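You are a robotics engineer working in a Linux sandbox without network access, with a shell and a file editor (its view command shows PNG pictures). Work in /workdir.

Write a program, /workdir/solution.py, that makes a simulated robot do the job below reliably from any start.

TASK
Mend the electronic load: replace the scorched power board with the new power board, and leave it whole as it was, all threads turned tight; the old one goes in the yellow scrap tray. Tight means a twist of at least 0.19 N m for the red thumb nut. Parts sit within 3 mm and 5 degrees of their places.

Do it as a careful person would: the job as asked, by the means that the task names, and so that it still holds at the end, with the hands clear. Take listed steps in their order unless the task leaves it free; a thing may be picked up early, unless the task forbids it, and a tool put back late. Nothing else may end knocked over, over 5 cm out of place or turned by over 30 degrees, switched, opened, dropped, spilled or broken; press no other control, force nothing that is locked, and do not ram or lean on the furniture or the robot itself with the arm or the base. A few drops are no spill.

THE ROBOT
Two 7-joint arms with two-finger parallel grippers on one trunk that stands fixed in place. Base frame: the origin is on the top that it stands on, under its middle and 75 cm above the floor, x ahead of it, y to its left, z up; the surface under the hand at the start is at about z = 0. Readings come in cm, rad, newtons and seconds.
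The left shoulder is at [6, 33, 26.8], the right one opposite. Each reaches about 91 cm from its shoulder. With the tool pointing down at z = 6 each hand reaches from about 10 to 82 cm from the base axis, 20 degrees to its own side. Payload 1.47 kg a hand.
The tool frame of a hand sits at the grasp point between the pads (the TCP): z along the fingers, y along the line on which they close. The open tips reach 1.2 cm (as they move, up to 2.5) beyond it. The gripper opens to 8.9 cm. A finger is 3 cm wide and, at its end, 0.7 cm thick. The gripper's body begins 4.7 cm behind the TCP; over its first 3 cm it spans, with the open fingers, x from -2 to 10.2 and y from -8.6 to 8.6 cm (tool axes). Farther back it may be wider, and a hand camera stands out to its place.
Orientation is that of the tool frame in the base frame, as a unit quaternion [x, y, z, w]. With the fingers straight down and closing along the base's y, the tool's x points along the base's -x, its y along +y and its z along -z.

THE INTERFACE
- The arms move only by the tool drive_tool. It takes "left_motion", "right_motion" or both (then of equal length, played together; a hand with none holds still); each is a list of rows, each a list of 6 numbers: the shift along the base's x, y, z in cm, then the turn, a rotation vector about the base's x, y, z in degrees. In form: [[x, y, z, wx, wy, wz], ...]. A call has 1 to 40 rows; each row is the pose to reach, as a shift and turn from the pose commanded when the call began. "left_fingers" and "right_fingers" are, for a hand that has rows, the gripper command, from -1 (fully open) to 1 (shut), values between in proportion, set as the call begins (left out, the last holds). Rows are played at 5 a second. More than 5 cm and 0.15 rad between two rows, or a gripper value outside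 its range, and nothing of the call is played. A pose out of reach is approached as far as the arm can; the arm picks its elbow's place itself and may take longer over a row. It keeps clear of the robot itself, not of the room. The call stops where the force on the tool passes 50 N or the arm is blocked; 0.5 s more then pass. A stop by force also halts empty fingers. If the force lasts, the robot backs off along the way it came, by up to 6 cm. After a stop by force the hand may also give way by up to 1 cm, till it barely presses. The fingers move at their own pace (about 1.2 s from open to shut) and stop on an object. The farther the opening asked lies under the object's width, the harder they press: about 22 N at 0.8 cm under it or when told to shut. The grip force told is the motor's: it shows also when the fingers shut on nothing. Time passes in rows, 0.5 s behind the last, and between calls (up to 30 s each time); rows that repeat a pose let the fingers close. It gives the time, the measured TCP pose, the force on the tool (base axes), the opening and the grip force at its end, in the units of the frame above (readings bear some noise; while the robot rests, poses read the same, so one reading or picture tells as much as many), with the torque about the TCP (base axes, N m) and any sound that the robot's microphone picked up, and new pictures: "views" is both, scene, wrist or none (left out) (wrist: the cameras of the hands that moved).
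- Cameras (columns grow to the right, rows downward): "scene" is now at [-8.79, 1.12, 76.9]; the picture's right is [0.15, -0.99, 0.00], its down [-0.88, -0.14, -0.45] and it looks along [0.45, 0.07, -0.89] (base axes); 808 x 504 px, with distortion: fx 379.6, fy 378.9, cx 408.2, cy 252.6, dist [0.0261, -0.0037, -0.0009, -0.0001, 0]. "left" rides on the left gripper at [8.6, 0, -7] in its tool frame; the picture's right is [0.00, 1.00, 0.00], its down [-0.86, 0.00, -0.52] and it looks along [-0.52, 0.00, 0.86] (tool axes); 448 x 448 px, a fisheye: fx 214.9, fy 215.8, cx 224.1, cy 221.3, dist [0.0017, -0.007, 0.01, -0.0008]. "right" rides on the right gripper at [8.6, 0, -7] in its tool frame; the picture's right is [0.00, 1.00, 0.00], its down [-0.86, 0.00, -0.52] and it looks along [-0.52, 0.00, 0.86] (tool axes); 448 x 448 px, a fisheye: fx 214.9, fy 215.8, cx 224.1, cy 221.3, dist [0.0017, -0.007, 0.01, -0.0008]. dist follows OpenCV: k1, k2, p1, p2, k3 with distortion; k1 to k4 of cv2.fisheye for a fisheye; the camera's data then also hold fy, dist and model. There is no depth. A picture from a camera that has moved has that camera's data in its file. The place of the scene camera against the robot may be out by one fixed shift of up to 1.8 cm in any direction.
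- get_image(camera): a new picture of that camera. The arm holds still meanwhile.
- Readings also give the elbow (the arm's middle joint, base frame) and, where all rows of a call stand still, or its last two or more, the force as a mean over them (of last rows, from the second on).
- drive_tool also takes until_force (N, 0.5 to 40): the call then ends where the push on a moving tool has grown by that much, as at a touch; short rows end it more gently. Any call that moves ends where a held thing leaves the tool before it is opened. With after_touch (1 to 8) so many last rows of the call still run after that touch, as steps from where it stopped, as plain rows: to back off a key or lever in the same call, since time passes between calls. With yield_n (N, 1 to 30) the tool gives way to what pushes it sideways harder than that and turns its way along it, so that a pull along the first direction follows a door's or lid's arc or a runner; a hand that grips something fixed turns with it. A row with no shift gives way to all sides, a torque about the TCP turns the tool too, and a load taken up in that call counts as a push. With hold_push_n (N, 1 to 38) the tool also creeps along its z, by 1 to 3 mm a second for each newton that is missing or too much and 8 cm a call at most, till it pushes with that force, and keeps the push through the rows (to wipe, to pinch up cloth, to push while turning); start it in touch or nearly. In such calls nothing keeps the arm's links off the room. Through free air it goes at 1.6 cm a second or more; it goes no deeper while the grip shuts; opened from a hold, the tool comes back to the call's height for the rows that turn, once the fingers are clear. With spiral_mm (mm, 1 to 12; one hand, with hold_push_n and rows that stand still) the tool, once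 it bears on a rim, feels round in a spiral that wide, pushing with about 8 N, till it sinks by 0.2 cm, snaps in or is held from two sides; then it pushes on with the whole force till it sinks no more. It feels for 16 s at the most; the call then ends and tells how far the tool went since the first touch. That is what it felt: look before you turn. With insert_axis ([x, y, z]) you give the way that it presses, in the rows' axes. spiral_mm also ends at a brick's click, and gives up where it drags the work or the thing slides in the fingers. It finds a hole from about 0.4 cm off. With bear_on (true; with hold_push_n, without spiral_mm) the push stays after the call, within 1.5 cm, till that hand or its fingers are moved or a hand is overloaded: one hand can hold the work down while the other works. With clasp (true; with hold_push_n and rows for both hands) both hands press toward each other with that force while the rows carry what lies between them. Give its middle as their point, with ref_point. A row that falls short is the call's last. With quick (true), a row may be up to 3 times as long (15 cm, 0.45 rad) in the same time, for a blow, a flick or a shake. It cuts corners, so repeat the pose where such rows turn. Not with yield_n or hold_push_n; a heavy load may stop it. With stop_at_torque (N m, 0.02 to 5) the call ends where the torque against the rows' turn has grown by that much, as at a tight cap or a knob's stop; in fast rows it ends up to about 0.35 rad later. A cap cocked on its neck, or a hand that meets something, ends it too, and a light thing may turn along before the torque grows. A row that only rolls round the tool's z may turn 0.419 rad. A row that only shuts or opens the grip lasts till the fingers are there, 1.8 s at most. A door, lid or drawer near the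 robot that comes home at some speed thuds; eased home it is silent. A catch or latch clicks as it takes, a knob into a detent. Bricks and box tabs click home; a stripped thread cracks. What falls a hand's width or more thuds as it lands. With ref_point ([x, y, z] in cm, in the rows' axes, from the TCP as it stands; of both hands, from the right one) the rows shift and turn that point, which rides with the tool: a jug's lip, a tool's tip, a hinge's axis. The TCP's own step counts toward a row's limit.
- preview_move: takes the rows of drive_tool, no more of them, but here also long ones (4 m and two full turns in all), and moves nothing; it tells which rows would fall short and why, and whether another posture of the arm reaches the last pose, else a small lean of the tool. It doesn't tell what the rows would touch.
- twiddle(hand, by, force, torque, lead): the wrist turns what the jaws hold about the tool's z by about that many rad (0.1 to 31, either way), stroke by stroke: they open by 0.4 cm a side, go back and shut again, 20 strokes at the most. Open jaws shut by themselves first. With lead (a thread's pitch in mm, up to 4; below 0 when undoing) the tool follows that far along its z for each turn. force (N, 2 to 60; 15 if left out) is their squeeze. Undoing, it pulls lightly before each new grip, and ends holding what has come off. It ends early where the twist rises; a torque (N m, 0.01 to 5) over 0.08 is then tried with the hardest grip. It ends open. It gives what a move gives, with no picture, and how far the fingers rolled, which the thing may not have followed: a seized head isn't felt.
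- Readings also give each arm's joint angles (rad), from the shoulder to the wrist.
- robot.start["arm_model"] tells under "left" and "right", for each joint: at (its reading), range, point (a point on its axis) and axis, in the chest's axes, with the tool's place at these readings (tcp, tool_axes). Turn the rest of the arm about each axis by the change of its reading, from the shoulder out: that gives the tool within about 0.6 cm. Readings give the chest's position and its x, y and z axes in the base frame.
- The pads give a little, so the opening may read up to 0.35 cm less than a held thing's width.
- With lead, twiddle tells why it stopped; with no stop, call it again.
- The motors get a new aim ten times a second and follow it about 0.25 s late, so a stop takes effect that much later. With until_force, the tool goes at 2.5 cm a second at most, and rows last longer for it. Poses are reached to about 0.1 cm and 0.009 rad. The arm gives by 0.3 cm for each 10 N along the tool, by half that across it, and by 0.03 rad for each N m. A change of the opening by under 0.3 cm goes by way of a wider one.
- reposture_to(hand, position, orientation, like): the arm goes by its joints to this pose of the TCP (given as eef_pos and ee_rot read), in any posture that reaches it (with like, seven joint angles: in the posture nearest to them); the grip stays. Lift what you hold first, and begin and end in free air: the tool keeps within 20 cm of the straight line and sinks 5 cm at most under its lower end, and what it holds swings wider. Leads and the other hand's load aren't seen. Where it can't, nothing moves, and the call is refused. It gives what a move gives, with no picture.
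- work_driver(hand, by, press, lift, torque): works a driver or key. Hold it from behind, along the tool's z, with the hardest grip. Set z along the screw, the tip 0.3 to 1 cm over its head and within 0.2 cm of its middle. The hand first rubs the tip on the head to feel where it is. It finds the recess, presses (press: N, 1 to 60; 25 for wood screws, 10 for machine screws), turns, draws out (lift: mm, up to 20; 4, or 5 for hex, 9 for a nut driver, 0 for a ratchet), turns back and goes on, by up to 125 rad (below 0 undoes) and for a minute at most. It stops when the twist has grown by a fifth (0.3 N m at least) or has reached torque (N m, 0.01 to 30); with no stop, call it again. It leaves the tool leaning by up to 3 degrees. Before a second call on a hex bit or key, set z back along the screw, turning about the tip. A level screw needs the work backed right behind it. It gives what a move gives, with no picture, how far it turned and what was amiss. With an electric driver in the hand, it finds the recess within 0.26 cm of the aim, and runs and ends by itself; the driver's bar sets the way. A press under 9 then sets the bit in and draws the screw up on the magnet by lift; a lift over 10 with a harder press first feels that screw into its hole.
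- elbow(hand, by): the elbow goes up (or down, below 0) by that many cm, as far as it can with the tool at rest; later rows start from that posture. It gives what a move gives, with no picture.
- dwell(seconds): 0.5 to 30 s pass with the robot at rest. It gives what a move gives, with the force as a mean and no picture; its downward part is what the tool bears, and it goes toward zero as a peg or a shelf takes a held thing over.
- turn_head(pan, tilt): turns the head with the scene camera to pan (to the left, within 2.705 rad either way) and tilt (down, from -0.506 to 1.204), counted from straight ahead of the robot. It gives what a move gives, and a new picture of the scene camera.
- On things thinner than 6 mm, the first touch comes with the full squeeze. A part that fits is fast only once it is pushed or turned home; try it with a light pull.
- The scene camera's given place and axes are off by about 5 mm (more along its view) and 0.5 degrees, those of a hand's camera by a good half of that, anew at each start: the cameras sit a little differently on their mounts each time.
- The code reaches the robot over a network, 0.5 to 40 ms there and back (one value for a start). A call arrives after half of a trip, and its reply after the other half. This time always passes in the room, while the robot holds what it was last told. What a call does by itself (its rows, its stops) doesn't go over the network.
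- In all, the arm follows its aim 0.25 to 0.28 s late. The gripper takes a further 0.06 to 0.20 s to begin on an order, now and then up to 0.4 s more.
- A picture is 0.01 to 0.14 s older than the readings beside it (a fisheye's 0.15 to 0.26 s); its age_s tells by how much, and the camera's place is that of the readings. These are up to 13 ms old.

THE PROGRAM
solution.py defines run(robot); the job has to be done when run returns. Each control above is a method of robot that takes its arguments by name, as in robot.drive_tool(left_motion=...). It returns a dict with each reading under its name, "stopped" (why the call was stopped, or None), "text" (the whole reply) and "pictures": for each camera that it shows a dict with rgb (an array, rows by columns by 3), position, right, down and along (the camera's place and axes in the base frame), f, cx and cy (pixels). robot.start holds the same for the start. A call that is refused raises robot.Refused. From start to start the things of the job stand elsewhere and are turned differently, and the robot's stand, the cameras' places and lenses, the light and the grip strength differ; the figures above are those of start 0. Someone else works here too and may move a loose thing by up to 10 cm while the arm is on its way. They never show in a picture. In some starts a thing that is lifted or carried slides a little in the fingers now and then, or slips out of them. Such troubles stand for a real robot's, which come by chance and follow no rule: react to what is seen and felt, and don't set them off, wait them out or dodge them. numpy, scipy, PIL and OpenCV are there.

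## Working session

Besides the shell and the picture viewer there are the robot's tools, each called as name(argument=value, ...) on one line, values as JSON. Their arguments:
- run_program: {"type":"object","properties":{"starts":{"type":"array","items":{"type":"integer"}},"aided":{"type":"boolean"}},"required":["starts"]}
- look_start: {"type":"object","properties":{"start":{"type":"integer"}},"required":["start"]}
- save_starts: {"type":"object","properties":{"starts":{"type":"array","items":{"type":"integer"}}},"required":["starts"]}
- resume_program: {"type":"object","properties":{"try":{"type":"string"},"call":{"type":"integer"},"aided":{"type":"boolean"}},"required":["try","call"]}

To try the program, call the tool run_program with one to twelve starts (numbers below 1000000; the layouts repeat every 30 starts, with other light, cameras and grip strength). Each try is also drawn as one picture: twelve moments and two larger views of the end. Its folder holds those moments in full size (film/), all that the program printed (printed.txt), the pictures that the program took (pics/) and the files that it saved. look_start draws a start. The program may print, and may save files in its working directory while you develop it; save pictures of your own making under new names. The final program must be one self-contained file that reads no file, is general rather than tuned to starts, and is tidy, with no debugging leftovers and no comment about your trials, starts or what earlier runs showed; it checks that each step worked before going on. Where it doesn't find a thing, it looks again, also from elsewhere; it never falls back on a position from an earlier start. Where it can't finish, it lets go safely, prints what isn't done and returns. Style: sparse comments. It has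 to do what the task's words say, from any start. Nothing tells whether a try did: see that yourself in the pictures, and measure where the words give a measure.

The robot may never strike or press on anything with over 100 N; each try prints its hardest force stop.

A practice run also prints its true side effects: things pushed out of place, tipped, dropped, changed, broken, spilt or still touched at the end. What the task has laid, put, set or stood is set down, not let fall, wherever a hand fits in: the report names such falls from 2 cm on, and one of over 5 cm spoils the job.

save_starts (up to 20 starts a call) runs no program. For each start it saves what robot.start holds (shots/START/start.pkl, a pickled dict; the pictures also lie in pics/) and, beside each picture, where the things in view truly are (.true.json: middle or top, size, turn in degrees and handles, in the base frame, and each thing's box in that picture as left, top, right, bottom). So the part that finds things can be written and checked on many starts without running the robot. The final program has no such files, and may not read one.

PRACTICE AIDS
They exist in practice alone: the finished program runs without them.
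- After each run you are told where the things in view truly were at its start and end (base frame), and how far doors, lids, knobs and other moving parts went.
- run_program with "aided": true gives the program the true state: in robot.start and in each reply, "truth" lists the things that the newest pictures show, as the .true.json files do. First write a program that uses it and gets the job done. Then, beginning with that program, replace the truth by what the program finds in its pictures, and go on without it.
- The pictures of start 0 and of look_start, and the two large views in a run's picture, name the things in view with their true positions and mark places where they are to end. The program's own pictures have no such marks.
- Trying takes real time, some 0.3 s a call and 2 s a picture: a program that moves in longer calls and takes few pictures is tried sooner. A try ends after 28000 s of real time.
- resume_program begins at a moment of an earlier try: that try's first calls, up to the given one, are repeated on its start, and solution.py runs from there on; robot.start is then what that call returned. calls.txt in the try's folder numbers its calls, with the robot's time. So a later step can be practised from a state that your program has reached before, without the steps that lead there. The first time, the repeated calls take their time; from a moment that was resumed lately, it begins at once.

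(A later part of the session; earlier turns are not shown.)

run_program(starts=[0,6,13,26], aided=true)

```text
start 0: the program ran to its end; ended at 823 s after 634 calls; force stops 8, the hardest at 84 N; side effects: ld base was pushed out of place; picture: runs/007_start0/film.png
truly, at the start (base frame, cm): new power board middle [15.1, 5.9, 0.9], turned 93.0 degrees; heat sink middle [37.4, 19.0, 6.5], turned -90.0 degrees; cooling fan middle [37.4, 19.0, 9.0], turned -90.0 degrees; white spacer middle [37.4, 24.6, 6.9], turned -90.0 degrees; white spacer middle [37.4, 13.4, 6.9], turned -90.0 degrees; red thumb nut middle [37.4, 24.6, 9.4], turned -90.0 degrees; red thumb nut middle [37.4, 13.4, 9.4], turned -90.0 degrees; scorched power board middle [36.0, 19.0, 5.5], turned -90.0 degrees; scrap top [43.0, 4.0, 0.4], turned -90.0 degrees; orange cube relay middle [40.5, -8.9, 2.9], turned -90.0 degrees; round buzzer middle [45.5, -8.9, 1.9], turned -90.0 degrees; purple driver module middle [45.5, -14.1, 2.1], turned -90.0 degrees; electronic load middle [36.0, 19.0, 4.6], turned -90.0 degrees; three-way terminal middle [40.5, -14.1, 2.1], turned -90.0 degrees; electronic load leaflet middle [62.6, 16.9, 13.3], turned -85.0 degrees; red driver module middle [35.5, -8.9, 2.1], turned -90.0 degrees
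truly, at the end (base frame, cm): new power board middle [35.6, 19.0, 0.9], turned -84.0 degrees; heat sink middle [26.7, 22.2, 6.5], turned -89.0 degrees; cooling fan middle [26.7, 22.2, 9.0], turned -89.0 degrees; white spacer middle [26.7, 27.8, 6.9], turned -89.0 degrees; white spacer middle [26.8, 16.6, 6.9], turned -89.0 degrees; red thumb nut middle [26.7, 27.8, 9.4], turned -73.0 degrees; red thumb nut middle [26.8, 16.6, 9.4], turned -88.0 degrees; scorched power board middle [25.4, 22.2, 5.5], turned -89.0 degrees; scrap top [43.0, 4.1, 0.4], turned -90.0 degrees; yellow scrap tray middle [43.0, 4.1, 1.4], turned -90.0 degrees; electronic load middle [25.3, 22.2, 4.6], turned -89.0 degrees; electronic load leaflet middle [62.6, 16.9, 13.3], turned -85.0 degrees; orange cube relay middle [40.5, -8.9, 2.9], turned -90.0 degrees; red driver module middle [35.5, -8.9, 2.1], turned -90.0 degrees; blue cube relay middle [30.5, -8.9, 2.9], turned -90.0 degrees; round buzzer middle [45.5, -8.9, 1.9], turned -90.0 degrees
0, -0.03] open 0.0 18.2 []
in 5 None t 678.1 p [37.46, 13.37, 11.67] F [0.5, -0.3, -0.1] T [-0.01, 0.01, -0.01] open 0.01 17.7 []
in 6 None t 689.0 p [37.39, 13.45, 11.6] F [0.5, -0.2, 0.8] T [0.02, 0.02, 0.01] open 0.0 18.0 []
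in 7 None t 699.0 p [37.41, 13.33, 11.43] F [-0.5, 0.1, -0.9] T [-0.03, 0.0, 0.03] open 0.0 17.9 []
in 8 None t 706.7 p [37.46, 13.28, 11.34] F [-0.1, -0.3, 0.7] T [-0.02, -0.03, 0.03] open 0.0 17.7 []
in 9 None t 716.7 p [37.41, 13.42, 11.22] F [0.2, 0.5, -0.6] T [0.04, 0.02, 0.02] open 0.0 18.4 []
in 10 None t 725.8 p [37.51, 13.45, 11.21] F [-0.1, 0.1, -0.2] T [-0.03, -0.02, -0.02] open 0.0 17.8 []
in 11 None t 735.9 p [37.33, 13.28, 11.21] F [0.8, 0.7, 0.1] T [-0.02, -0.01, 0.02] open 0.0 17.5 []
in 12 None t 746.0 p [37.43, 13.39, 11.07] F [0.8, -0.7, 0.7] T [-0.01, 0.03, 0.02] open 0.02 17.9 []
in 13 None t 754.1 p [37.31, 13.52, 10.95] F [-0.5, -0.3, 0.1] T [-0.02, -0.01, 0.0] open 0.01 17.4 []
in 14 None t 761.9 p [37.38, 13.37, 10.92] F [-0.7, -1.2, 1.3] T [-0.02, -0.04, -0.01] open 0.0 17.5 []
in 15 None t 769.6 p [37.5, 13.32, 10.94] F [0.6, 0.4, -0.2] T [0.02, 0.04, 0.0] open 0.0 18.3 []
in 16 None t 777.2 p [37.47, 13.43, 10.86] F [-0.6, -0.8, -0.5] T [0.01, 0.03, 0.06] open 0.01 17.6 []
in 17 None t 785.7 p [37.44, 13.42, 10.82] F [-0.7, 0.6, 0.9] T [0.01, -0.01, 0.02] open 0.0 18.3 []
in 18 None t 795.5 p [37.42, 13.33, 10.75] F [0.6, 1.2, -0.6] T [0.01, -0.01, -0.01] open 0.0 17.8 []
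in 19 None t 805.5 p [37.43, 13.38, 10.72] F [-0.4, -0.2, -1.0] T [-0.03, 0.02, -0.02] open 0.0 17.9 []
tighten t 812.4 p [37.39, 13.39, 10.8] F [-0.3, -0.42, 0.04] T [0.0, 0.01, -0.02] open 0.0 18.0 []
tighten t 813.5 p [37.38, 13.39, 10.79] F [0.01, -0.17, -0.2] T [0.0, 0.0, -0.02] open 0.0 17.8 []
tighten t 814.6 p [37.38, 13.39, 10.79] F [-0.01, 0.08, -0.01] T [-0.02, -0.03, -0.03] open 0.0 17.8 []
tighten t 815.8 p [37.37, 13.37, 10.79] F [-0.27, 0.19, 0.14] T [0.01, 0.02, 0.04] open 0.0 17.8 []
tighten t 816.9 p [37.36, 13.37, 10.78] F [-0.11, 0.18, -0.03] T [0.01, 0.01, -0.02] open 0.0 17.7 []
tighten t 818.0 p [37.36, 13.32, 10.79] F [0.17, -0.03, -0.33] T [0.0, 0.0, -0.03] open 0.0 17.6 []
tighten t 819.2 p [37.36, 13.32, 10.78] F [0.0, 0.11, 0.03] T [-0.02, 0.02, 0.02] open 0.0 17.9 []
tighten t 820.3 p [37.37, 13.31, 10.77] F [0.01, 0.26, 0.06] T [-0.02, 0.03, 0.0] open 0.0 17.6 []
     tight [([26.7, 27.8, 9.4], -73.0, 0), ([26.8, 16.6, 9.4], -88.0, 0)]
     end [([25.3, 22.2, 4.6], -89.0, 0), ([62.6, 16.9, 13.3], -85.0, 0)]

start 6: the program ran to its end; ended at 597 s after 498 calls; force stops 8, the hardest at 73 N; side effects: none; picture: runs/007_start6/film.png
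truly, at the start (base frame, cm): new power board middle [16.3, 8.9, 0.9], turned -55.0 degrees; heat sink middle [37.4, 19.0, 6.5], turned -90.0 degrees; cooling fan middle [37.4, 19.0, 9.0], turned -90.0 degrees; white spacer middle [37.4, 13.4, 6.9], turned -90.0 degrees; red thumb nut middle [37.4, 24.6, 9.4], turned -90.0 degrees; red thumb nut middle [37.4, 13.4, 9.4], turned -90.0 degrees; scorched power board middle [36.0, 19.0, 5.5], turned -90.0 degrees; scrap top [43.0, 4.0, 0.4], turned -90.0 degrees; orange cube relay middle [40.5, -8.9, 2.9], turned -90.0 degrees; round buzzer middle [45.5, -8.9, 1.9], turned -90.0 degrees; yellow scrap tray middle [43.0, 4.0, 1.4], turned -90.0 degrees; electronic load leaflet middle [61.4, 15.5, 13.3], turned -88.0 degrees; red driver module middle [35.5, -8.9, 2.1], turned -90.0 degrees; purple driver module middle [45.5, -14.1, 2.1], turned -90.0 degrees; three-way terminal middle [40.5, -14.1, 2.1], turned -90.0 degrees; blue cube relay middle [30.5, -8.9, 2.9], turned -90.0 degrees
truly, at the end (base frame, cm): new power board middle [34.0, 19.8, 0.9], turned -97.0 degrees; heat sink middle [38.8, 19.7, 7.0], turned -104.0 degrees; cooling fan middle [39.2, 19.6, 9.5], turned -104.0 degrees; white spacer middle [37.5, 14.2, 7.4], turned -104.0 degrees; red thumb nut middle [40.6, 25.0, 9.9], turned -121.0 degrees; red thumb nut middle [37.9, 14.1, 9.9], turned -105.0 degrees; scorched power board middle [37.3, 20.0, 6.3], turned -104.0 degrees; scrap top [43.0, 3.4, 0.4], turned -90.0 degrees; electronic load middle [37.1, 20.1, 5.4], turned -104.0 degrees; yellow scrap tray middle [43.0, 3.4, 1.4], turned -90.0 degrees; electronic load leaflet middle [61.4, 15.5, 13.3], turned -88.0 degrees; orange cube relay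 middle [40.5, -8.9, 2.9], turned -90.0 degrees; red driver module middle [35.5, -8.9, 2.1], turned -90.0 degrees; blue cube relay middle [30.5, -8.9, 2.9], turned -90.0 degrees; round buzzer middle [45.5, -8.9, 1.9], turned -90.0 degrees; blue cube relay middle [25.5, -8.9, 2.9], turned -90.0 degrees
-0.01, 0.03, 0.0] open 0.0 22.5 []
in 5 None t 444.1 p [37.49, 13.31, 13.51] F [0.3, -2.4, 6.3] T [-0.03, 0.0, 0.05] open 0.0 22.6 []
in 6 None t 454.7 p [37.57, 13.42, 13.49] F [0.5, -1.3, 0.6] T [-0.04, -0.02, 0.02] open 0.01 23.0 []
in 7 None t 464.0 p [37.49, 13.41, 13.49] F [-1.4, -0.3, 2.5] T [-0.03, 0.01, -0.02] open 0.0 23.0 []
in 8 None t 472.3 p [37.5, 13.28, 13.48] F [0.7, -2.5, 4.4] T [-0.06, 0.02, 0.0] open 0.0 22.4 []
in 9 None t 482.7 p [37.5, 13.33, 13.48] F [0.2, -0.9, 2.9] T [-0.02, 0.05, -0.02] open 0.0 23.4 []
in 10 None t 493.0 p [37.45, 13.36, 13.48] F [0.4, 0.0, 2.5] T [0.06, -0.01, -0.02] open 0.0 22.6 []
in 11 None t 500.6 p [37.43, 13.39, 13.47] F [-0.4, -1.5, 2.3] T [-0.02, 0.02, -0.01] open 0.01 22.7 []
in 12 None t 510.5 p [37.45, 13.36, 13.45] F [-0.6, -1.5, 3.8] T [-0.04, 0.01, 0.0] open 0.0 23.2 []
in 13 None t 520.2 p [37.52, 13.39, 13.45] F [0.6, -1.1, 2.1] T [0.03, -0.01, -0.02] open 0.02 22.8 []
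in 14 None t 530.0 p [37.51, 13.42, 13.47] F [0.9, 0.3, 2.4] T [0.04, -0.02, 0.02] open 0.0 23.0 []
in 15 None t 539.7 p [37.39, 13.41, 13.46] F [-0.5, -1.4, 4.3] T [0.02, 0.0, 0.01] open 0.01 22.7 []
in 16 None t 549.3 p [37.45, 13.34, 13.47] F [0.4, 0.0, 2.2] T [0.02, 0.01, 0.0] open 0.03 23.0 []
in 17 None t 559.0 p [37.48, 13.36, 13.43] F [-0.1, -0.2, 2.1] T [0.01, 0.02, -0.01] open 0.02 22.5 []
in 18 None t 568.8 p [37.46, 13.34, 13.45] F [1.4, -1.5, 3.2] T [0.01, -0.01, 0.0] open 0.0 22.4 []
in 19 None t 578.6 p [37.49, 13.45, 13.45] F [-0.5, -0.5, -0.4] T [0.04, 0.02, 0.01] open 0.03 22.8 []
tighten t 586.8 p [37.4, 13.43, 13.45] F [-0.12, 0.05, 0.43] T [0.03, 0.0, -0.01] open 0.0 22.5 []
tighten t 587.9 p [37.4, 13.53, 13.45] F [-0.38, 0.23, 0.23] T [0.01, 0.0, 0.02] open 0.0 22.3 []
tighten t 589.0 p [37.4, 13.52, 13.45] F [0.01, 0.01, 0.14] T [0.02, 0.05, -0.01] open 0.0 22.9 []
tighten t 590.1 p [37.4, 13.52, 13.45] F [-0.15, -0.09, -0.2] T [0.0, 0.0, 0.0] open 0.0 22.8 []
tighten t 591.3 p [37.39, 13.49, 13.46] F [-0.03, -0.1, -0.13] T [-0.02, 0.02, -0.04] open 0.0 22.9 []
tighten t 592.4 p [37.39, 13.49, 13.46] F [0.02, 0.11, 0.2] T [0.01, 0.02, -0.02] open 0.0 22.6 []
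tighten t 593.5 p [37.39, 13.49, 13.45] F [0.1, 0.14, 0.06] T [-0.03, -0.01, 0.05] open 0.0 22.5 []
tighten t 594.6 p [37.42, 13.43, 13.46] F [-0.43, 0.09, 0.14] T [0.01, -0.02, 0.06] open 0.0 22.6 []
     tight [([40.6, 25.0, 9.9], -121.0, 10), ([37.9, 14.1, 9.9], -105.0, 10)]
     end [([37.1, 20.1, 5.4], -104.0, 10), ([61.4, 15.5, 13.3], -88.0, 0)]

start 13: the program ran to its end; ended at 840 s after 659 calls; force stops 22, the hardest at 92 N; side effects: ld scrap was pushed out of place; ld base was pushed out of place; picture: runs/007_start13/film.png
truly, at the start (base frame, cm): new power board middle [16.2, 7.5, 0.9], turned -10.0 degrees; heat sink middle [37.4, 19.0, 6.5], turned -90.0 degrees; cooling fan middle [37.4, 19.0, 9.0], turned -90.0 degrees; red thumb nut middle [37.4, 24.6, 9.4], turned -90.0 degrees; red thumb nut middle [37.4, 13.4, 9.4], turned -90.0 degrees; scorched power board middle [36.0, 19.0, 5.5], turned -90.0 degrees; scrap top [43.0, 4.0, 0.4], turned -90.0 degrees; orange cube relay middle [40.5, -8.9, 2.9], turned -90.0 degrees; round buzzer middle [45.5, -8.9, 1.9], turned -90.0 degrees; yellow scrap tray middle [43.0, 4.0, 1.4], turned -90.0 degrees; red driver module middle [35.5, -8.9, 2.1], turned -90.0 degrees; electronic load middle [36.0, 19.0, 4.6], turned -90.0 degrees; purple driver module middle [45.5, -14.1, 2.1], turned -90.0 degrees; three-way terminal middle [40.5, -14.1, 2.1], turned -90.0 degrees; blue cube relay middle [30.5, -8.9, 2.9], turned -90.0 degrees; electronic load leaflet middle [66.2, 24.7, 13.3], turned -91.0 degrees
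truly, at the end (base frame, cm): new power board middle [34.7, 18.9, 0.9], turned -78.0 degrees; heat sink middle [36.5, -1.6, 6.5], turned -3.0 degrees; cooling fan middle [36.5, -1.6, 9.0], turned -3.0 degrees; white spacer middle [30.9, -1.3, 6.9], turned -4.0 degrees; red thumb nut middle [30.9, -1.3, 9.4], turned -1.0 degrees; red thumb nut middle [42.0, -2.0, 9.4], turned -4.0 degrees; scorched power board middle [36.4, -3.0, 5.5], turned -3.0 degrees; scrap top [52.6, -1.5, 0.4], turned -87.0 degrees; electronic load middle [36.4, -3.0, 4.6], turned -3.0 degrees; yellow scrap tray middle [52.6, -1.5, 1.4], turned -87.0 degrees; orange cube relay middle [40.8, -11.2, 2.9], turned -93.0 degrees; red driver module middle [35.9, -11.0, 2.1], turned -93.0 degrees; blue cube relay middle [30.9, -10.7, 2.9], turned -93.0 degrees; blue cube relay middle [25.9, -10.4, 2.9], turned -94.0 degrees; round buzzer middle [45.9, -11.6, 1.9], turned -94.0 degrees; foam pad middle [35.7, -13.6, 0.8], turned -93.0 degrees
0, -0.01] open 0.0 22.8 []
in 5 None t 671.1 p [36.84, 13.55, 13.29] F [-1.0, -0.2, -0.2] T [0.02, 0.0, -0.05] open 0.0 22.5 []
in 6 None t 681.4 p [36.84, 13.6, 13.23] F [-0.4, 0.5, 0.6] T [-0.01, -0.04, -0.02] open 0.0 22.9 []
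in 7 None t 691.7 p [36.87, 13.54, 13.16] F [-0.2, -0.6, 0.2] T [-0.01, 0.01, 0.0] open 0.0 22.7 []
in 8 None t 702.3 p [36.75, 13.68, 13.14] F [1.0, 0.5, 0.3] T [-0.02, -0.02, -0.03] open 0.0 22.6 []
in 9 None t 713.4 p [36.73, 13.6, 13.01] F [0.1, -0.8, -1.7] T [0.05, -0.03, -0.01] open 0.02 22.7 []
in 10 None t 723.9 p [36.77, 13.58, 12.96] F [0.0, 0.4, -1.1] T [0.0, -0.01, 0.01] open 0.0 22.8 []
in 11 None t 734.5 p [36.79, 13.66, 12.91] F [-0.6, 0.1, 0.7] T [0.01, 0.03, -0.06] open 0.02 22.7 []
in 12 None t 745.6 p [36.8, 13.68, 12.81] F [0.1, -0.1, -0.7] T [0.0, -0.01, -0.01] open 0.0 22.5 []
in 13 None t 756.2 p [36.81, 13.72, 12.64] F [-0.4, 1.3, -0.6] T [0.01, 0.02, 0.0] open 0.0 22.9 []
in 14 None t 766.6 p [36.85, 13.73, 12.55] F [0.0, -0.3, -0.3] T [0.04, 0.03, -0.03] open 0.0 22.5 []
in 15 None t 777.0 p [36.84, 13.64, 12.48] F [-0.5, -0.6, 0.1] T [0.0, 0.01, 0.0] open 0.03 22.6 []
in 16 None t 787.4 p [36.79, 13.71, 12.37] F [-0.7, -0.3, -0.4] T [-0.01, -0.03, -0.02] open 0.0 23.0 []
in 17 None t 797.9 p [36.82, 13.65, 12.26] F [-0.1, -0.2, 0.2] T [-0.01, -0.03, -0.01] open 0.0 22.8 []
in 18 None t 809.5 p [36.81, 13.67, 12.15] F [-0.3, -0.1, 0.4] T [0.01, -0.01, 0.0] open 0.0 23.0 []
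in 19 None t 819.7 p [36.83, 13.69, 12.1] F [0.4, -0.5, -0.1] T [0.0, -0.04, 0.0] open 0.0 22.6 []
tighten t 829.0 p [36.85, 13.7, 12.07] F [-0.22, 0.08, 0.29] T [0.0, -0.02, 0.01] open 0.05 22.4 []
tighten t 830.1 p [36.85, 13.71, 12.07] F [-0.02, 0.07, 0.01] T [-0.01, 0.01, -0.02] open 0.05 23.0 []
tighten t 831.3 p [36.85, 13.71, 12.06] F [-0.18, -0.02, 0.04] T [0.01, 0.03, -0.03] open 0.05 22.4 []
tighten t 832.4 p [36.85, 13.7, 12.06] F [0.01, 0.31, 0.15] T [0.02, 0.02, -0.01] open 0.05 22.7 []
tighten t 833.5 p [36.85, 13.71, 12.05] F [-0.12, -0.28, -0.18] T [0.0, 0.01, 0.04] open 0.05 22.8 []
tighten t 834.7 p [36.85, 13.7, 12.05] F [0.2, 0.02, 0.13] T [0.02, 0.04, -0.01] open 0.05 22.9 []
tighten t 835.8 p [36.86, 13.7, 12.04] F [0.14, 0.13, -0.34] T [0.01, 0.01, 0.01] open 0.05 23.0 []
tighten t 837.0 p [36.85, 13.69, 12.04] F [-0.18, -0.01, 0.09] T [-0.01, 0.05, 0.01] open 0.05 22.4 []
     tight [([30.9, -1.3, 9.4], -1.0, 0), ([42.0, -2.0, 9.4], -4.0, 0)]
     end [([36.4, -3.0, 4.6], -3.0, 0), ([66.2, 24.7, 13.3], -91.0, 0)]

start 26: the program ran to its end; ended at 838 s after 684 calls; force stops 0; side effects: none; picture: runs/007_start26/film.png
truly, at the start (base frame, cm): new power board middle [17.9, 5.6, 0.9], turned 119.0 degrees; heat sink middle [37.4, 19.0, 6.5], turned -90.0 degrees; cooling fan middle [37.4, 19.0, 9.0], turned -90.0 degrees; white spacer middle [37.4, 13.4, 6.9], turned -90.0 degrees; red thumb nut middle [37.4, 24.6, 9.4], turned -90.0 degrees; red thumb nut middle [37.4, 13.4, 9.4], turned -90.0 degrees; scorched power board middle [36.0, 19.0, 5.5], turned -90.0 degrees; scrap top [43.0, 4.0, 0.4], turned -90.0 degrees; round buzzer middle [45.5, -8.9, 1.9], turned -90.0 degrees; orange cube relay middle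 [40.5, -8.9, 2.9], turned -90.0 degrees; purple driver module middle [45.5, -14.1, 2.1], turned -90.0 degrees; three-way terminal middle [40.5, -14.1, 2.1], turned -90.0 degrees; red driver module middle [35.5, -8.9, 2.1], turned -90.0 degrees; yellow scrap tray middle [43.0, 4.0, 1.4], turned -90.0 degrees; electronic load leaflet middle [61.3, 13.9, 13.3], turned -88.0 degrees; four-way terminal middle [35.5, -14.1, 2.1], turned -90.0 degrees
truly, at the end (base frame, cm): new power board middle [36.0, 18.9, 5.5], turned -90.0 degrees; heat sink middle [26.0, 6.9, 1.3], turned -90.0 degrees; cooling fan middle [37.4, 18.9, 8.5], turned -90.0 degrees; red thumb nut middle [37.4, 24.6, 9.4], turned -57.0 degrees; red thumb nut middle [37.4, 13.4, 9.4], turned -54.0 degrees; scorched power board middle [43.0, 4.1, 1.3], turned -90.0 degrees; scrap top [43.0, 4.0, 0.4], turned -90.0 degrees; electronic load middle [36.0, 19.0, 4.6], turned -90.0 degrees; yellow scrap tray middle [43.0, 4.0, 1.4], turned -90.0 degrees; electronic load leaflet middle [61.3, 13.9, 13.3], turned -88.0 degrees; orange cube relay middle [40.5, -8.9, 2.9], turned -90.0 degrees; red driver module middle [35.5, -8.9, 2.1], turned -90.0 degrees; blue cube relay middle [30.5, -8.9, 2.9], turned -90.0 degrees; round buzzer middle [45.5, -8.9, 1.9], turned -90.0 degrees; blue cube relay middle [25.5, -8.9, 2.9], turned -90.0 degrees; foam pad middle [35.5, -11.5, 0.8], turned -90.0 degrees
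: the force on the tool changed by as much as was asked; the commanded pose now lies on the row's line, as far along as the tool got
in 2 None t 744.8 p [37.41, 13.38, 12.2] F [-0.4, -3.1, 1.0] T [0.07, 0.21, 0.0] open 2.57 27.6 []
     in [([37.4, 24.6, 9.4], -57.0, 0), ([37.4, 13.4, 9.9], 48.0, 0)]
pull stopped in row 3 (right hand): the force on the tool changed by as much as was asked; the commanded pose now lies on the row's line, as far along as the tool got
in 3 None t 756.0 p [37.38, 13.34, 12.04] F [1.3, -4.7, 0.8] T [-0.01, 0.06, 0.01] open 2.58 28.1 []
in 4 None t 763.9 p [37.4, 13.37, 11.98] F [0.5, -0.5, -0.1] T [0.05, 0.03, -0.04] open 2.62 27.8 []
in 5 None t 773.5 p [37.43, 13.41, 11.93] F [-0.6, -0.8, 2.8] T [0.0, 0.02, 0.03] open 2.58 28.2 []
in 6 None t 783.0 p [37.37, 13.34, 11.88] F [-1.8, -1.5, 0.3] T [0.01, -0.02, 0.01] open 2.54 27.9 []
in 7 None t 792.8 p [37.46, 13.39, 11.79] F [-2.0, 1.5, 0.6] T [0.08, -0.02, 0.02] open 2.51 28.2 []
in 8 None t 800.8 p [37.42, 13.37, 11.75] F [-0.4, 0.1, 0.6] T [0.0, 0.02, 0.06] open 2.51 28.3 []
in 9 None t 808.4 p [37.41, 13.37, 11.66] F [0.4, -0.3, 0.3] T [0.02, 0.01, -0.01] open 2.57 27.8 []
in 10 None t 815.9 p [37.4, 13.36, 11.58] F [0.6, 0.4, 0.4] T [0.02, -0.03, 0.01] open 2.6 27.4 []
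in 11 stopped in row 8 (right hand): the torque grew by the amount asked; the commanded pose is now the measured one t 825.6 p [37.43, 13.37, 11.56] F [-1.0, 0.0, 1.5] T [0.0, -0.04, -0.05] open 2.5 26.9 []
     in [([37.4, 24.6, 9.4], -57.0, 0), ([37.4, 13.4, 9.4], -39.0, 0)]
tighten t 826.7 p [37.42, 13.37, 11.56] F [0.04, 0.32, 0.28] T [0.0, 0.04, 0.09] open 2.5 27.7 []
tighten t 827.9 p [37.42, 13.37, 11.56] F [0.13, 0.03, 0.0] T [0.0, 0.02, 0.1] open 2.5 27.4 []
tighten t 829.0 p [37.42, 13.37, 11.56] F [-0.19, -0.03, 0.2] T [-0.02, -0.01, 0.11] open 2.5 28.1 []
tighten t 830.2 p [37.42, 13.37, 11.56] F [0.11, 0.14, 0.03] T [-0.02, -0.02, 0.15] open 2.5 28.3 []
tighten t 832.1 p [37.42, 13.37, 11.56] F [0.39, 0.52, 0.06] T [-0.01, -0.01, 0.21] open 2.5 28.3 []
tighten t 833.2 p [37.42, 13.37, 11.56] F [-0.09, 0.32, -0.16] T [0.02, -0.04, 0.14] open 2.5 27.9 []
tighten t 834.4 p [37.41, 13.38, 11.56] F [0.45, 0.23, 0.21] T [-0.05, -0.1, 0.17] open 2.5 28.2 []
tighten t 835.5 p [37.41, 13.38, 11.56] F [0.09, 0.48, -0.15] T [-0.07, -0.09, 0.25] open 2.5 27.5 []
     tight [([37.4, 24.6, 9.4], -57.0, 0), ([37.4, 13.4, 9.4], -54.0, 0)]
     end [([36.0, 19.0, 4.6], -90.0, 0), ([61.3, 13.9, 13.3], -88.0, 0)]
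```

```bash
cd /workdir; ls runs
```

```text
003_start0
004_start0
005_start0
006_start0
007_start0
007_start13
007_start26
007_start6
```

```bash
cd /workdir; for s in 0 6 13; do echo == $s; head -28 runs/007_start$s/printed.txt | cut -c1-170; done
```

```text
== 0
     cal [([37.4, 19.0, 9.0], -90.0, 0)]
     cal [([37.4, 19.0, 9.0], -90.0, 0)]
     cal [([37.4, 19.0, 9.0], -90.0, 0)]
     pre nut [([37.4, 24.6, 9.4], -90.0, 0), ([37.4, 13.4, 9.4], -90.0, 0)]
stroke 0 False t 27.3 p [30.32, -10.34, 29.84] F [0.4, 0.4, -0.3] T [0.03, -0.02, -0.01] open 0.0 17.6 []
     free [([37.4, 24.6, 9.4], -90.0, 0), ([37.4, 13.4, 9.4], -90.0, 0)]
     held nut [([37.4, 24.6, 9.4], -90.0, 0), ([37.4, 13.4, 9.4], -90.0, 0)]
     carried nut [([37.4, 24.6, 9.4], -90.0, 0), ([37.4, 13.4, 9.4], -90.0, 0)]
set nut t 35.5 p [36.26, 18.85, 15.99] F [0.8, 0.5, -0.5] T [0.04, -0.03, -0.06] open 0.0 17.4 []
     laid nut [([37.4, 24.6, 9.4], -90.0, 0), ([37.4, 13.4, 9.4], -90.0, 0)]
     pre nut [([37.4, 24.6, 9.4], -90.0, 0), ([37.4, 13.4, 9.4], -90.0, 0)]
stroke 0 False t 45.9 p [36.35, 18.79, 16.34] F [-0.1, 0.0, 0.2] T [0.01, -0.01, 0.0] open 0.0 18.1 []
     free [([37.4, 24.6, 9.4], -90.0, 0), ([37.4, 13.4, 9.4], -90.0, 0)]
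     held nut [([37.4, 24.6, 9.4], -90.0, 0), ([37.4, 13.4, 9.4], -90.0, 0)]
     carried nut [([37.4, 24.6, 9.4], -90.0, 0), ([37.4, 13.4, 9.4], -90.0, 0)]
set nut t 58.8 p [33.08, 2.12, 2.51] F [0.9, 0.5, -0.2] T [-0.04, 0.01, -0.03] open 0.0 18.2 []
     laid nut [([37.4, 24.6, 9.4], -90.0, 0), ([37.4, 13.4, 9.4], -90.0, 0)]
     pre fan [([37.4, 19.0, 9.0], -90.0, 0)]
grip fan t 75.8 p [37.55, 19.22, 11.64] F [-10.15, -6.22, 37.04] T [0.66, 0.1, 0.18] open 5.47 22.1 []
     grip fan [([37.4, 19.0, 9.0], -90.0, 0)]
stopped stopped in row 5 (right hand): the force on the tool changed by as much as was asked; the commanded pose now lies on the row's line, as far along as the tool got
lift fan t 77.3 p [37.55, 18.98, 11.35] F [0.0, 2.0, 0.4] T [-0.38, 0.07, -0.02] open 5.0 22.0 []
     lift fan [([37.4, 19.0, 9.0], -90.0, 0)]
stopped stopped in row 5 (right hand): the force on the tool passed its limit at 50 N (the readings are from after the stop); the commanded pose is now the measured one
     carried fan [([26.6, 21.7, 9.0], -90.0, 0)]
set fan t 84.4 p [26.71, 21.74, 10.73] F [0.0, -1.1, -16.4] T [0.06, 0.0, 0.03] open 5.0 21.0 []
stopped stopped in row 4 (right hand): the force on the tool passed its limit at 61 N (the readings are from after the stop); the commanded pose is now the measured one
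     laid fan [([26.7, 21.7, 9.0], -90.0, 0)]
== 6
     cal [([37.4, 19.0, 9.0], -90.0, 0)]
     cal [([37.4, 19.0, 9.0], -90.0, 0)]
     cal [([37.4, 19.0, 9.0], -90.0, 0)]
     pre nut [([37.4, 24.6, 9.4], -90.0, 0), ([37.4, 13.4, 9.4], -90.0, 0)]
stroke 0 False t 25.4 p [30.31, -10.35, 29.87] F [-1.1, -0.1, -0.5] T [-0.03, 0.05, -0.01] open 0.02 21.6 []
     free [([37.4, 24.6, 9.4], -90.0, 0), ([37.4, 13.4, 9.4], -90.0, 0)]
     held nut [([37.4, 24.6, 9.4], -90.0, 0), ([37.4, 13.4, 9.4], -90.0, 0)]
     carried nut [([37.4, 24.6, 9.4], -90.0, 0), ([37.4, 13.4, 9.4], -90.0, 0)]
set nut t 34.2 p [36.27, 18.96, 15.1] F [0.0, -0.3, 0.5] T [0.0, 0.0, 0.01] open 0.02 20.5 []
     laid nut [([37.4, 24.6, 9.4], -90.0, 0), ([37.4, 13.4, 9.4], -90.0, 0)]
     pre nut [([37.4, 24.6, 9.4], -90.0, 0), ([37.4, 13.4, 9.4], -90.0, 0)]
stroke 0 False t 45.1 p [36.23, 18.87, 15.62] F [0.1, -0.5, 0.6] T [0.0, -0.01, 0.02] open 0.0 22.7 []
     free [([37.4, 24.6, 9.4], -90.0, 0), ([37.4, 13.4, 9.4], -90.0, 0)]
     held nut [([37.4, 24.6, 9.4], -90.0, 0), ([37.4, 13.4, 9.4], -90.0, 0)]
     carried nut [([37.4, 24.6, 9.4], -90.0, 0), ([37.4, 13.4, 9.4], -90.0, 0)]
set nut t 49.9 p [36.43, 17.38, 15.94] F [-0.7, 0.6, 0.4] T [0.02, -0.01, 0.0] open 0.0 22.5 []
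     laid nut [([37.4, 24.6, 9.4], -90.0, 0), ([37.4, 13.4, 9.4], -90.0, 0)]
     pre fan [([37.4, 19.0, 9.0], -90.0, 0)]
grip fan t 63.5 p [37.49, 18.97, 11.49] F [-0.44, -3.55, 29.28] T [-0.22, -0.01, 0.1] open 5.0 27.1 []
     grip fan [([37.4, 19.0, 9.0], -90.0, 0)]
lift fan t 65.7 p [37.48, 18.96, 11.49] F [8.24, 4.02, -1.2] T [0.26, -0.4, 0.11] open 5.0 26.5 []
     lift fan [([37.4, 19.0, 9.0], -90.0, 0)]
stopped stopped in row 5 (right hand): the force on the tool passed its limit at 50 N (the readings are from after the stop); the commanded pose is now the measured one
     carried fan [([25.6, 22.1, 9.0], -90.0, 0)]
set fan t 72.4 p [25.88, 22.05, 11.09] F [1.0, 0.9, -18.2] T [0.0, -0.32, 0.1] open 5.0 25.7 []
stopped stopped in row 3 (right hand): the force on the tool passed its limit at 65 N (the readings are from after the stop); the commanded pose is now the measured one
     laid fan [([25.5, 22.0, 9.0], -90.0, 0)]
     pre spacer [([25.5, 27.6, 6.9], -90.0, 0)]
== 13
     cal [([37.4, 19.0, 9.0], -90.0, 0)]
     cal [([37.4, 19.0, 9.0], -90.0, 0)]
     cal [([37.4, 19.0, 9.0], -90.0, 0)]
     pre nut [([37.4, 24.6, 9.4], -90.0, 0), ([37.4, 13.4, 9.4], -90.0, 0)]
stroke 0 False t 26.1 p [30.29, -10.39, 29.74] F [-0.3, -0.3, -0.6] T [-0.01, -0.03, 0.0] open 0.01 22.1 []
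     free [([37.4, 24.6, 9.4], -90.0, 0), ([37.4, 13.4, 9.4], -90.0, 0)]
     held nut [([37.4, 24.6, 9.4], -90.0, 0), ([37.4, 13.4, 9.4], -90.0, 0)]
     carried nut [([37.4, 24.6, 9.4], -90.0, 0), ([37.4, 13.4, 9.4], -90.0, 0)]
set nut t 34.9 p [36.16, 18.71, 15.12] F [0.0, 0.2, 0.1] T [0.0, -0.01, 0.01] open 0.01 21.9 []
     laid nut [([37.4, 24.6, 9.4], -90.0, 0), ([37.4, 13.4, 9.4], -90.0, 0)]
     pre nut [([37.4, 24.6, 9.4], -90.0, 0), ([37.4, 13.4, 9.4], -90.0, 0)]
stroke 0 False t 45.4 p [36.16, 18.69, 15.64] F [-0.1, 0.3, -0.3] T [0.02, -0.04, 0.0] open 0.0 23.1 []
     free [([37.4, 24.6, 9.4], -90.0, 0), ([37.4, 13.4, 9.4], -90.0, 0)]
     held nut [([37.4, 24.6, 9.4], -90.0, 0), ([37.4, 13.4, 9.4], -90.0, 0)]
     carried nut [([37.4, 24.6, 9.4], -90.0, 0), ([37.4, 13.4, 9.4], -90.0, 0)]
set nut t 50.1 p [36.24, 17.89, 15.97] F [0.0, -0.9, 0.2] T [-0.03, 0.0, -0.02] open 0.0 22.6 []
     laid nut [([37.4, 24.6, 9.4], -90.0, 0), ([37.4, 13.4, 9.4], -90.0, 0)]
     pre fan [([37.4, 19.0, 9.0], -90.0, 0)]
grip fan t 64.3 p [37.47, 18.75, 11.6] F [-8.4, -5.62, 37.89] T [-0.01, -0.02, -0.03] open 5.18 0.0 []
     grip fan [([37.3, 18.8, 9.0], -90.0, 0)]
lift fan t 66.3 p [37.47, 18.95, 13.57] F [-0.17, -0.21, 0.0] T [0.02, -0.03, 0.02] open 5.78 0.0 []
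     lift fan [([37.3, 18.8, 9.0], -90.0, 0)]
     carried fan [([37.3, 18.8, 9.0], -90.0, 0)]
set fan t 73.6 p [25.51, 21.98, 2.16] F [-1.1, 0.3, 1.2] T [0.02, 0.01, -0.02] open 5.78 0.1 []
     laid fan [([37.3, 18.8, 9.0], -90.0, 0)]
     pre spacer [([37.4, 24.4, 6.9], -90.0, 0)]
stopped stopped in row 1 (right hand): the force on the tool passed its limit at 52 N (the readings are from after the stop); the commanded pose is now the measured one
stopped stopped in row 1 (right hand): the force on the tool passed its limit at 53 N (the readings are from after the stop); the commanded pose is now the measured one
```

```bash
cd /workdir; grep -v '^in [4-9]\|^stroke [2-8]' runs/007_start26/printed.txt | sed 's/stopped in row \([0-9]*\).*asked; the commanded pose[a-z ,'"'"']*/STOP\1 /; s/ \[\]$//' | cut -c1-150 | head -150
```

```text
     cal [([37.4, 19.0, 9.0], -90.0, 0)]
     cal [([37.4, 19.0, 9.0], -90.0, 0)]
     cal [([37.4, 19.0, 9.0], -90.0, 0)]
     pre nut [([37.4, 24.6, 9.4], -90.0, 0), ([37.4, 13.4, 9.4], -90.0, 0)]
stroke 0 True t 30.0 p [37.42, 24.62, 11.65] F [0.2, 0.8, 0.6] T [-0.02, -0.03, 0.05] open 2.61 27.6
stroke 1 True t 40.8 p [37.41, 24.56, 11.66] F [-0.2, -1.2, 0.2] T [-0.06, -0.01, 0.01] open 2.61 28.0
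stroke 9 True t 125.3 p [37.42, 24.62, 12.28] F [0.1, 0.0, 0.2] T [-0.03, 0.0, 0.03] open 2.52 27.7
stroke 10 True t 136.2 p [37.39, 24.56, 12.27] F [-0.8, 0.6, 0.1] T [0.03, -0.01, -0.01] open 2.59 28.2
stroke 11 False t 147.1 p [37.45, 24.58, 12.73] F [0.7, -0.3, 0.0] T [0.0, -0.01, -0.01] open 2.54 27.6
     free [([37.4, 24.5, 10.6], -149.0, 0), ([37.4, 13.4, 9.4], -90.0, 0)]
     held nut [([37.4, 24.7, 11.8], 157.0, 0), ([37.4, 13.4, 9.4], -90.0, 0)]
     carried nut [([33.0, 7.0, 1.8], 157.0, 0), ([37.4, 13.4, 9.4], -90.0, 0)]
set nut t 156.7 p [32.95, 7.01, 3.15] F [0.3, 0.3, 1.0] T [-0.01, 0.02, -0.05] open 2.54 28.0
     laid nut [([32.9, 7.1, 1.0], 157.0, 0), ([37.4, 13.4, 9.4], -90.0, 0)]
     pre nut [([32.9, 7.1, 1.0], 157.0, 0), ([37.4, 13.4, 9.4], -90.0, 0)]
stroke 0 True t 170.5 p [37.43, 13.43, 11.64] F [0.2, 0.4, -0.3] T [0.02, 0.04, -0.01] open 2.6 28.1
stroke 1 True t 181.2 p [37.39, 13.39, 11.79] F [-0.3, -0.6, 0.4] T [0.02, 0.05, 0.03] open 2.59 27.7
stroke 9 True t 266.2 p [37.43, 13.42, 12.22] F [1.4, -0.3, -0.2] T [-0.02, -0.03, 0.01] open 2.52 27.8
stroke 10 True t 274.9 p [37.41, 13.39, 12.28] F [0.0, -1.2, -0.9] T [-0.03, -0.02, -0.02] open 2.54 27.7
stroke 11 False t 285.9 p [37.43, 13.35, 12.8] F [0.3, 0.8, -0.9] T [0.0, 0.02, 0.0] open 2.57 27.6
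     free [([32.9, 7.1, 1.0], 157.0, 0), ([37.4, 13.3, 10.5], -147.0, 0)]
     held nut [([32.9, 7.1, 1.0], 157.0, 0), ([37.4, 13.4, 11.7], 158.0, 0)]
     carried nut [([32.9, 7.1, 1.0], 157.0, 0), ([32.9, 2.0, 1.7], 158.0, 0)]
set nut t 295.0 p [32.96, 2.02, 3.22] F [0.1, -0.3, 0.6] T [0.0, -0.03, -0.03] open 2.57 28.1
     laid nut [([32.9, 7.1, 1.0], 157.0, 0), ([32.9, 2.0, 1.0], 158.0, 0)]
     pre fan [([37.4, 19.0, 9.0], -90.0, 0)]
grip fan t 307.8 p [37.38, 19.01, 10.98] F [0.39, -0.11, 0.23] T [0.01, -0.01, -0.01] open 5.01 27.2
     grip fan [([37.4, 19.0, 9.0], -90.0, 0)]
lift fan t 310.2 p [37.39, 19.03, 13.46] F [-0.11, 0.27, -0.75] T [0.02, 0.02, 0.0] open 5.01 27.2
     lift fan [([37.4, 19.0, 11.5], -90.0, 0)]
     carried fan [([25.4, 22.0, 1.6], -90.0, 0)]
set fan t 317.1 p [25.56, 21.98, 2.88] F [0.3, 0.3, 1.0] T [-0.04, -0.03, 0.01] open 5.01 27.2
     laid fan [([25.5, 22.0, 0.9], -90.0, 0)]
     pre spacer [([37.4, 24.6, 6.9], -90.0, 0), ([37.4, 13.4, 6.9], -90.0, 0)]
grip spacer t 328.4 p [37.36, 24.62, 9.11] F [-0.13, 0.24, 0.0] T [-0.01, -0.01, 0.01] open 1.83 27.8
     grip spacer [([37.4, 24.6, 6.9], -90.0, 0), ([37.4, 13.4, 6.9], -90.0, 0)]
lift spacer t 331.3 p [37.43, 24.58, 13.44] F [0.12, -0.01, -0.22] T [0.0, 0.0, -0.01] open 1.83 27.8
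     lift spacer [([37.4, 24.5, 11.3], -90.0, 0), ([37.4, 13.4, 6.9], -90.0, 0)]
     carried spacer [([33.0, -2.6, 2.0], 0.0, 0), ([37.4, 13.4, 6.9], -90.0, 0)]
set spacer t 339.5 p [32.98, -2.54, 3.38] F [0.0, 0.1, 0.6] T [-0.01, -0.01, -0.05] open 1.83 28.0
     laid spacer [([33.1, -2.6, 1.2], 0.0, 0), ([37.4, 13.4, 6.9], -90.0, 0)]
     pre spacer [([33.1, -2.6, 1.2], 0.0, 0), ([37.4, 13.4, 6.9], -90.0, 0)]
grip spacer t 353.0 p [37.37, 13.37, 9.11] F [0.1, -0.05, -0.1] T [0.01, 0.02, 0.0] open 1.79 27.8
     grip spacer [([37.4, 13.4, 6.9], -90.0, 0)]
lift spacer t 356.0 p [37.39, 13.41, 13.54] F [0.01, -0.24, 0.08] T [0.02, 0.02, 0.0] open 1.79 27.7
     lift spacer [([37.4, 13.4, 11.4], -90.0, 0)]
     carried spacer [([33.1, -2.6, 1.2], 0.0, 0), ([28.0, -2.4, 2.1], 0.0, 0)]
set spacer t 364.0 p [27.98, -2.48, 3.38] F [-0.7, 0.8, 0.8] T [-0.02, -0.01, 0.02] open 1.79 28.0
     laid spacer [([33.1, -2.6, 1.2], 0.0, 0), ([28.0, -2.5, 1.2], 0.0, 0)]
     pre sink [([37.4, 19.0, 6.5], -90.0, 0)]
grip sink t 377.2 p [37.36, 19.05, 8.24] F [-0.32, -1.27, 1.43] T [-0.28, 0.02, -0.04] open 6.2 27.3
     grip sink [([37.4, 19.0, 6.5], -90.0, 0)]
lift sink t 380.4 p [37.46, 19.0, 12.86] F [-0.07, -0.33, -1.3] T [-0.03, 0.0, -0.06] open 6.2 28.1
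     lift sink [([37.5, 19.0, 11.1], -90.0, 0)]
     carried sink [([26.1, 7.1, 2.0], -90.0, 0)]
set sink t 387.5 p [26.02, 7.04, 3.05] F [-0.4, 0.5, -1.4] T [0.01, 0.01, -0.02] open 6.2 27.6
     laid sink [([26.1, 7.1, 1.3], -90.0, 0)]
     bare [([36.0, 19.0, 5.5], -90.0, 0)]
     bare [([36.0, 19.0, 5.5], -90.0, 0)]
     bare [([36.0, 19.0, 5.5], -90.0, 0)]
     pre scorched [([36.0, 19.0, 5.5], -90.0, 0)]
grip scorched t 411.9 p [33.54, 19.04, 7.73] F [-0.25, -0.16, -0.15] T [-0.03, 0.03, 0.0] open 2.61 28.2
     grip scorched [([36.0, 19.0, 5.5], -90.0, 0)]
lift scorched t 414.5 p [33.49, 18.93, 11.0] F [0.2, -0.27, -0.25] T [0.01, 0.05, -0.02] open 2.61 27.9
     lift scorched [([35.9, 18.9, 8.8], -90.0, 0)]
     carried scorched [([42.9, 4.1, 2.1], -90.0, 0)]
set scorched t 421.6 p [40.52, 4.1, 3.52] F [0.8, 0.0, 0.3] T [-0.01, 0.01, -0.04] open 2.61 27.9
     laid scorched [([43.0, 4.1, 1.3], -90.0, 0)]
     empty [([36.0, 19.0, 4.6], -90.0, 0), ([61.3, 13.9, 13.3], -88.0, 0)]
     empty [([36.0, 19.0, 4.6], -90.0, 0), ([61.3, 13.9, 13.3], -88.0, 0)]
     empty [([36.0, 19.0, 4.6], -90.0, 0), ([61.3, 13.9, 13.3], -88.0, 0)]
     new [([17.9, 5.6, 0.9], 119.0, 0)]
     new [([17.9, 5.6, 0.9], 119.0, 0)]
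     pre new [([17.9, 5.6, 0.9], 119.0, 0)]
grip new t 448.9 p [20.11, 6.78, 3.23] F [0.07, -0.14, -0.12] T [-0.01, -0.05, 0.0] open 2.62 28.0
     grip new [([17.9, 5.6, 0.9], 118.0, 0)]
lift new t 451.3 p [20.15, 6.78, 6.01] F [0.04, -0.1, -0.44] T [0.01, -0.03, 0.02] open 2.62 27.6
     lift new [([17.9, 5.6, 3.7], 118.0, 0)]
     above new [([36.1, 19.0, 6.7], -90.0, 0)]
fit new t 462.7 p [33.47, 19.03, 7.84] F [0.0, 0.0, 0.3] T [-0.05, 0.05, 0.02] open 2.62 28.1
     fit new [([36.0, 19.0, 5.5], -90.0, 0)]
     fitted new [([36.0, 19.0, 5.5], -90.0, 0)]
     pre sink [([26.1, 7.1, 1.3], -90.0, 0)]
grip sink t 474.0 p [26.02, 7.02, 2.92] F [0.05, -0.12, 0.21] T [0.0, 0.0, -0.01] open 6.22 27.4
     grip sink [([26.1, 7.0, 1.3], -90.0, 0)]
lift sink t 476.6 p [25.98, 6.97, 5.95] F [-0.19, 0.26, -1.45] T [-0.02, -0.03, 0.01] open 6.22 27.4
     lift sink [([26.0, 7.0, 4.3], -90.0, 0)]
stopped stopped in row 4 (right hand): the held thing left the tool; the commanded pose is now the measured one
     above sink [([26.0, 6.9, 1.3], -90.0, 0)]
fit sink t 487.7 p [37.38, 18.99, 7.65] F [-0.5, -0.5, 0.0] T [-0.01, 0.04, 0.0] open 0.01 22.8
     fit sink [([26.0, 6.9, 1.3], -90.0, 0)]
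     fitted sink [([26.0, 6.9, 1.3], -90.0, 0)]
     pre spacer [([33.1, -2.6, 1.2], 0.0, 0), ([28.0, -2.5, 1.2], 0.0, 0)]
grip spacer t 501.2 p [32.99, -2.45, 3.35] F [-0.12, 0.24, 0.06] T [0.01, 0.0, 0.01] open 1.81 28.5
     grip spacer [([33.1, -2.5, 1.2], 0.0, 0), ([28.0, -2.5, 1.2], 0.0, 0)]
lift spacer t 503.6 p [32.97, -2.48, 6.01] F [0.01, -0.17, 0.15] T [0.02, -0.01, -0.03] open 1.81 28.0
     lift spacer [([33.0, -2.5, 3.9], 0.0, 0), ([28.0, -2.5, 1.2], 0.0, 0)]
     above spacer [([37.4, 24.5, 11.0], -90.0, 0)]
fit spacer t 514.5 p [37.4, 24.57, 8.64] F [0.2, 1.2, -0.1] T [-0.03, 0.0, 0.0] open 1.81 28.0
     fit spacer [([37.4, 24.5, 6.5], -90.0, 0)]
     fitted spacer [([37.4, 24.5, 6.4], -90.0, 0)]
     pre spacer [([37.4, 24.5, 6.4], -90.0, 0), ([28.0, -2.5, 1.2], 0.0, 0)]
grip spacer t 527.8 p [28.0, -2.44, 3.32] F [0.24, -0.19, -0.35] T [0.01, -0.03, 0.01] open 1.78 27.8
     grip spacer [([37.4, 24.5, 6.4], -90.0, 0), ([28.0, -2.4, 1.2], 0.0, 0)]
lift spacer t 530.2 p [27.99, -2.46, 6.07] F [-0.18, -0.33, 0.06] T [0.01, 0.02, 0.02] open 1.78 27.8
     lift spacer [([37.4, 24.5, 6.4], -90.0, 0), ([28.0, -2.5, 3.9], 0.0, 0)]
     above spacer [([37.4, 24.5, 6.4], -90.0, 0), ([37.4, 13.4, 11.0], -90.0, 1)]
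fit spacer t 540.5 p [37.45, 13.31, 11.43] F [0.0, 0.6, 0.4] T [0.0, 0.02, -0.01] open 1.78 28.0
     fit spacer [([37.4, 24.5, 6.4], -90.0, 0), ([37.5, 13.4, 9.3], -90.0, 1)]
     fitted spacer [([37.4, 24.5, 6.4], -90.0, 0), ([37.4, 13.4, 6.4], -88.0, 0)]
     pre fan [([25.5, 22.0, 0.9], -90.0, 0)]
grip fan t 554.3 p [25.58, 22.0, 2.83] F [-0.12, 0.27, 0.14] T [0.05, -0.05, 0.0] open 4.99 27.4
     grip fan [([25.6, 22.0, 0.9], -90.0, 0)]
lift fan t 556.9 p [25.54, 21.96, 5.98] F [-0.25, -0.41, -0.57] T [-0.01, -0.02, -0.01] open 4.99 26.9
     lift fan [([25.5, 21.9, 4.0], -90.0, 0)]
     above fan [([37.4, 18.9, 10.6], -90.0, 1)]
fit fan t 565.1 p [37.38, 18.95, 10.55] F [0.3, 0.2, -0.7] T [0.0, -0.03, -0.01] open 4.99 27.2
     fit fan [([37.4, 18.9, 8.6], -90.0, 1)]
     fitted fan [([37.4, 18.9, 8.5], -90.0, 0)]
     pre nut [([32.9, 7.1, 1.0], 157.0, 0), ([32.9, 2.0, 1.0], 158.0, 0)]
grip nut t 577.1 p [33.02, 6.97, 3.13] F [0.33, 0.06, 0.15] T [0.03, 0.01, -0.03] open 2.57 27.8
     grip nut [([32.9, 7.0, 1.0], 157.0, 0), ([32.9, 2.0, 1.0], 158.0, 0)]
lift nut t 579.5 p [33.05, 7.03, 5.99] F [-0.24, 0.15, -0.17] T [0.0, 0.02, 0.0] open 2.57 28.3
     lift nut [([33.0, 7.0, 3.9], 157.0, 0), ([32.9, 2.0, 1.0], 158.0, 0)]
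     above nut [([37.3, 24.6, 10.8], -147.0, 1), ([32.9, 2.0, 1.0], 158.0, 0)]
touch t 588.5 p [37.44, 24.66, 12.25] F [0.2, 0.6, 1.1] T [-0.02, 0.0, 0.01] open 2.57 27.9
     touch nut [([37.4, 24.6, 10.1], -147.0, 0), ([32.9, 2.0, 1.0], 158.0, 0)]
in 0 None t 590.6 p [37.37, 24.52, 12.19] F [-1.2, -4.4, 0.2] T [-0.01, 0.03, 0.05] open 2.57 27.8
     in [([37.4, 24.6, 10.1], 38.0, 0), ([32.9, 2.0, 1.0], 158.0, 0)]
pull STOP3 
in 1 None t 601.4 p [37.38, 24.57, 12.11] F [-2.8, -5.5, 1.0] T [0.01, -0.02, 0.03] open 2.53 28.0
     in [([37.4, 24.6, 10.0], -136.0, 0), ([32.9, 2.0, 1.0], 158.0, 0)]
pull STOP3 
in 2 None t 610.1 p [37.42, 24.59, 12.02] F [2.1, 1.5, 0.4] T [-0.03, -0.06, 0.01] open 2.56 27.8
     in [([37.4, 24.6, 9.9], 48.0, 0), ([32.9, 2.0, 1.0], 158.0, 0)]
pull STOP3 
in 3 None t 618.8 p [37.44, 24.58, 11.89] F [0.7, -0.8, 1.0] T [0.0, -0.06, 0.04] open 2.57 27.7
in 10 None t 680.2 p [37.38, 24.54, 11.32] F [-0.6, -4.4, 0.1] T [-0.01, 0.01, 0.0] open 2.61 27.9
in 11 STOP8 690.5 p [37.41, 24.57, 11.32] F [0.3, 0.3, 0.8] T [-0.01, 0.03, -0.02] open 2.46 27.4
     in [([37.4, 24.6, 9.4], -41.0, 0), ([32.9, 2.0, 1.0], 158.0, 0)]
tighten t 691.6 p [37.41, 24.57, 11.32] F [0.11, 0.26, 0.51] T [0.02, -0.02, 0.13] open 2.46 28.2
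tighten t 692.8 p [37.41, 24.57, 11.32] F [0.17, 0.52, 0.31] T [0.0, -0.02, 0.15] open 2.46 28.0
tighten t 693.9 p [37.41, 24.57, 11.32] F [0.29, 0.45, 0.34] T [0.01, 0.03, 0.14] open 2.46 27.6
tighten t 695.1 p [37.41, 24.57, 11.31] F [0.23, -0.18, 0.01] T [0.02, 0.0, 0.19] open 2.46 28.1
tighten t 696.2 p [37.41, 24.57, 11.31] F [0.25, -0.18, 0.31] T [0.02, -0.01, 0.2] open 2.46 27.8
tighten t 697.4 p [37.41, 24.57, 11.31] F [0.08, -0.1, -0.02] T [0.0, -0.02, 0.17] open 2.46 28.2
tighten t 698.5 p [37.41, 24.57, 11.31] F [0.18, 0.13, -0.27] T [-0.01, 0.04, 0.26] open 2.46 28.0
tighten t 699.6 p [37.41, 24.57, 11.31] F [0.02, -0.12, 0.24] T [-0.01, -0.04, 0.19] open 2.46 27.9
     tight [([37.4, 24.6, 9.4], -57.0, 0), ([32.9, 2.0, 1.0], 158.0, 0)]
     pre nut [([37.4, 24.6, 9.4], -57.0, 0), ([32.9, 2.0, 1.0], 158.0, 0)]
```

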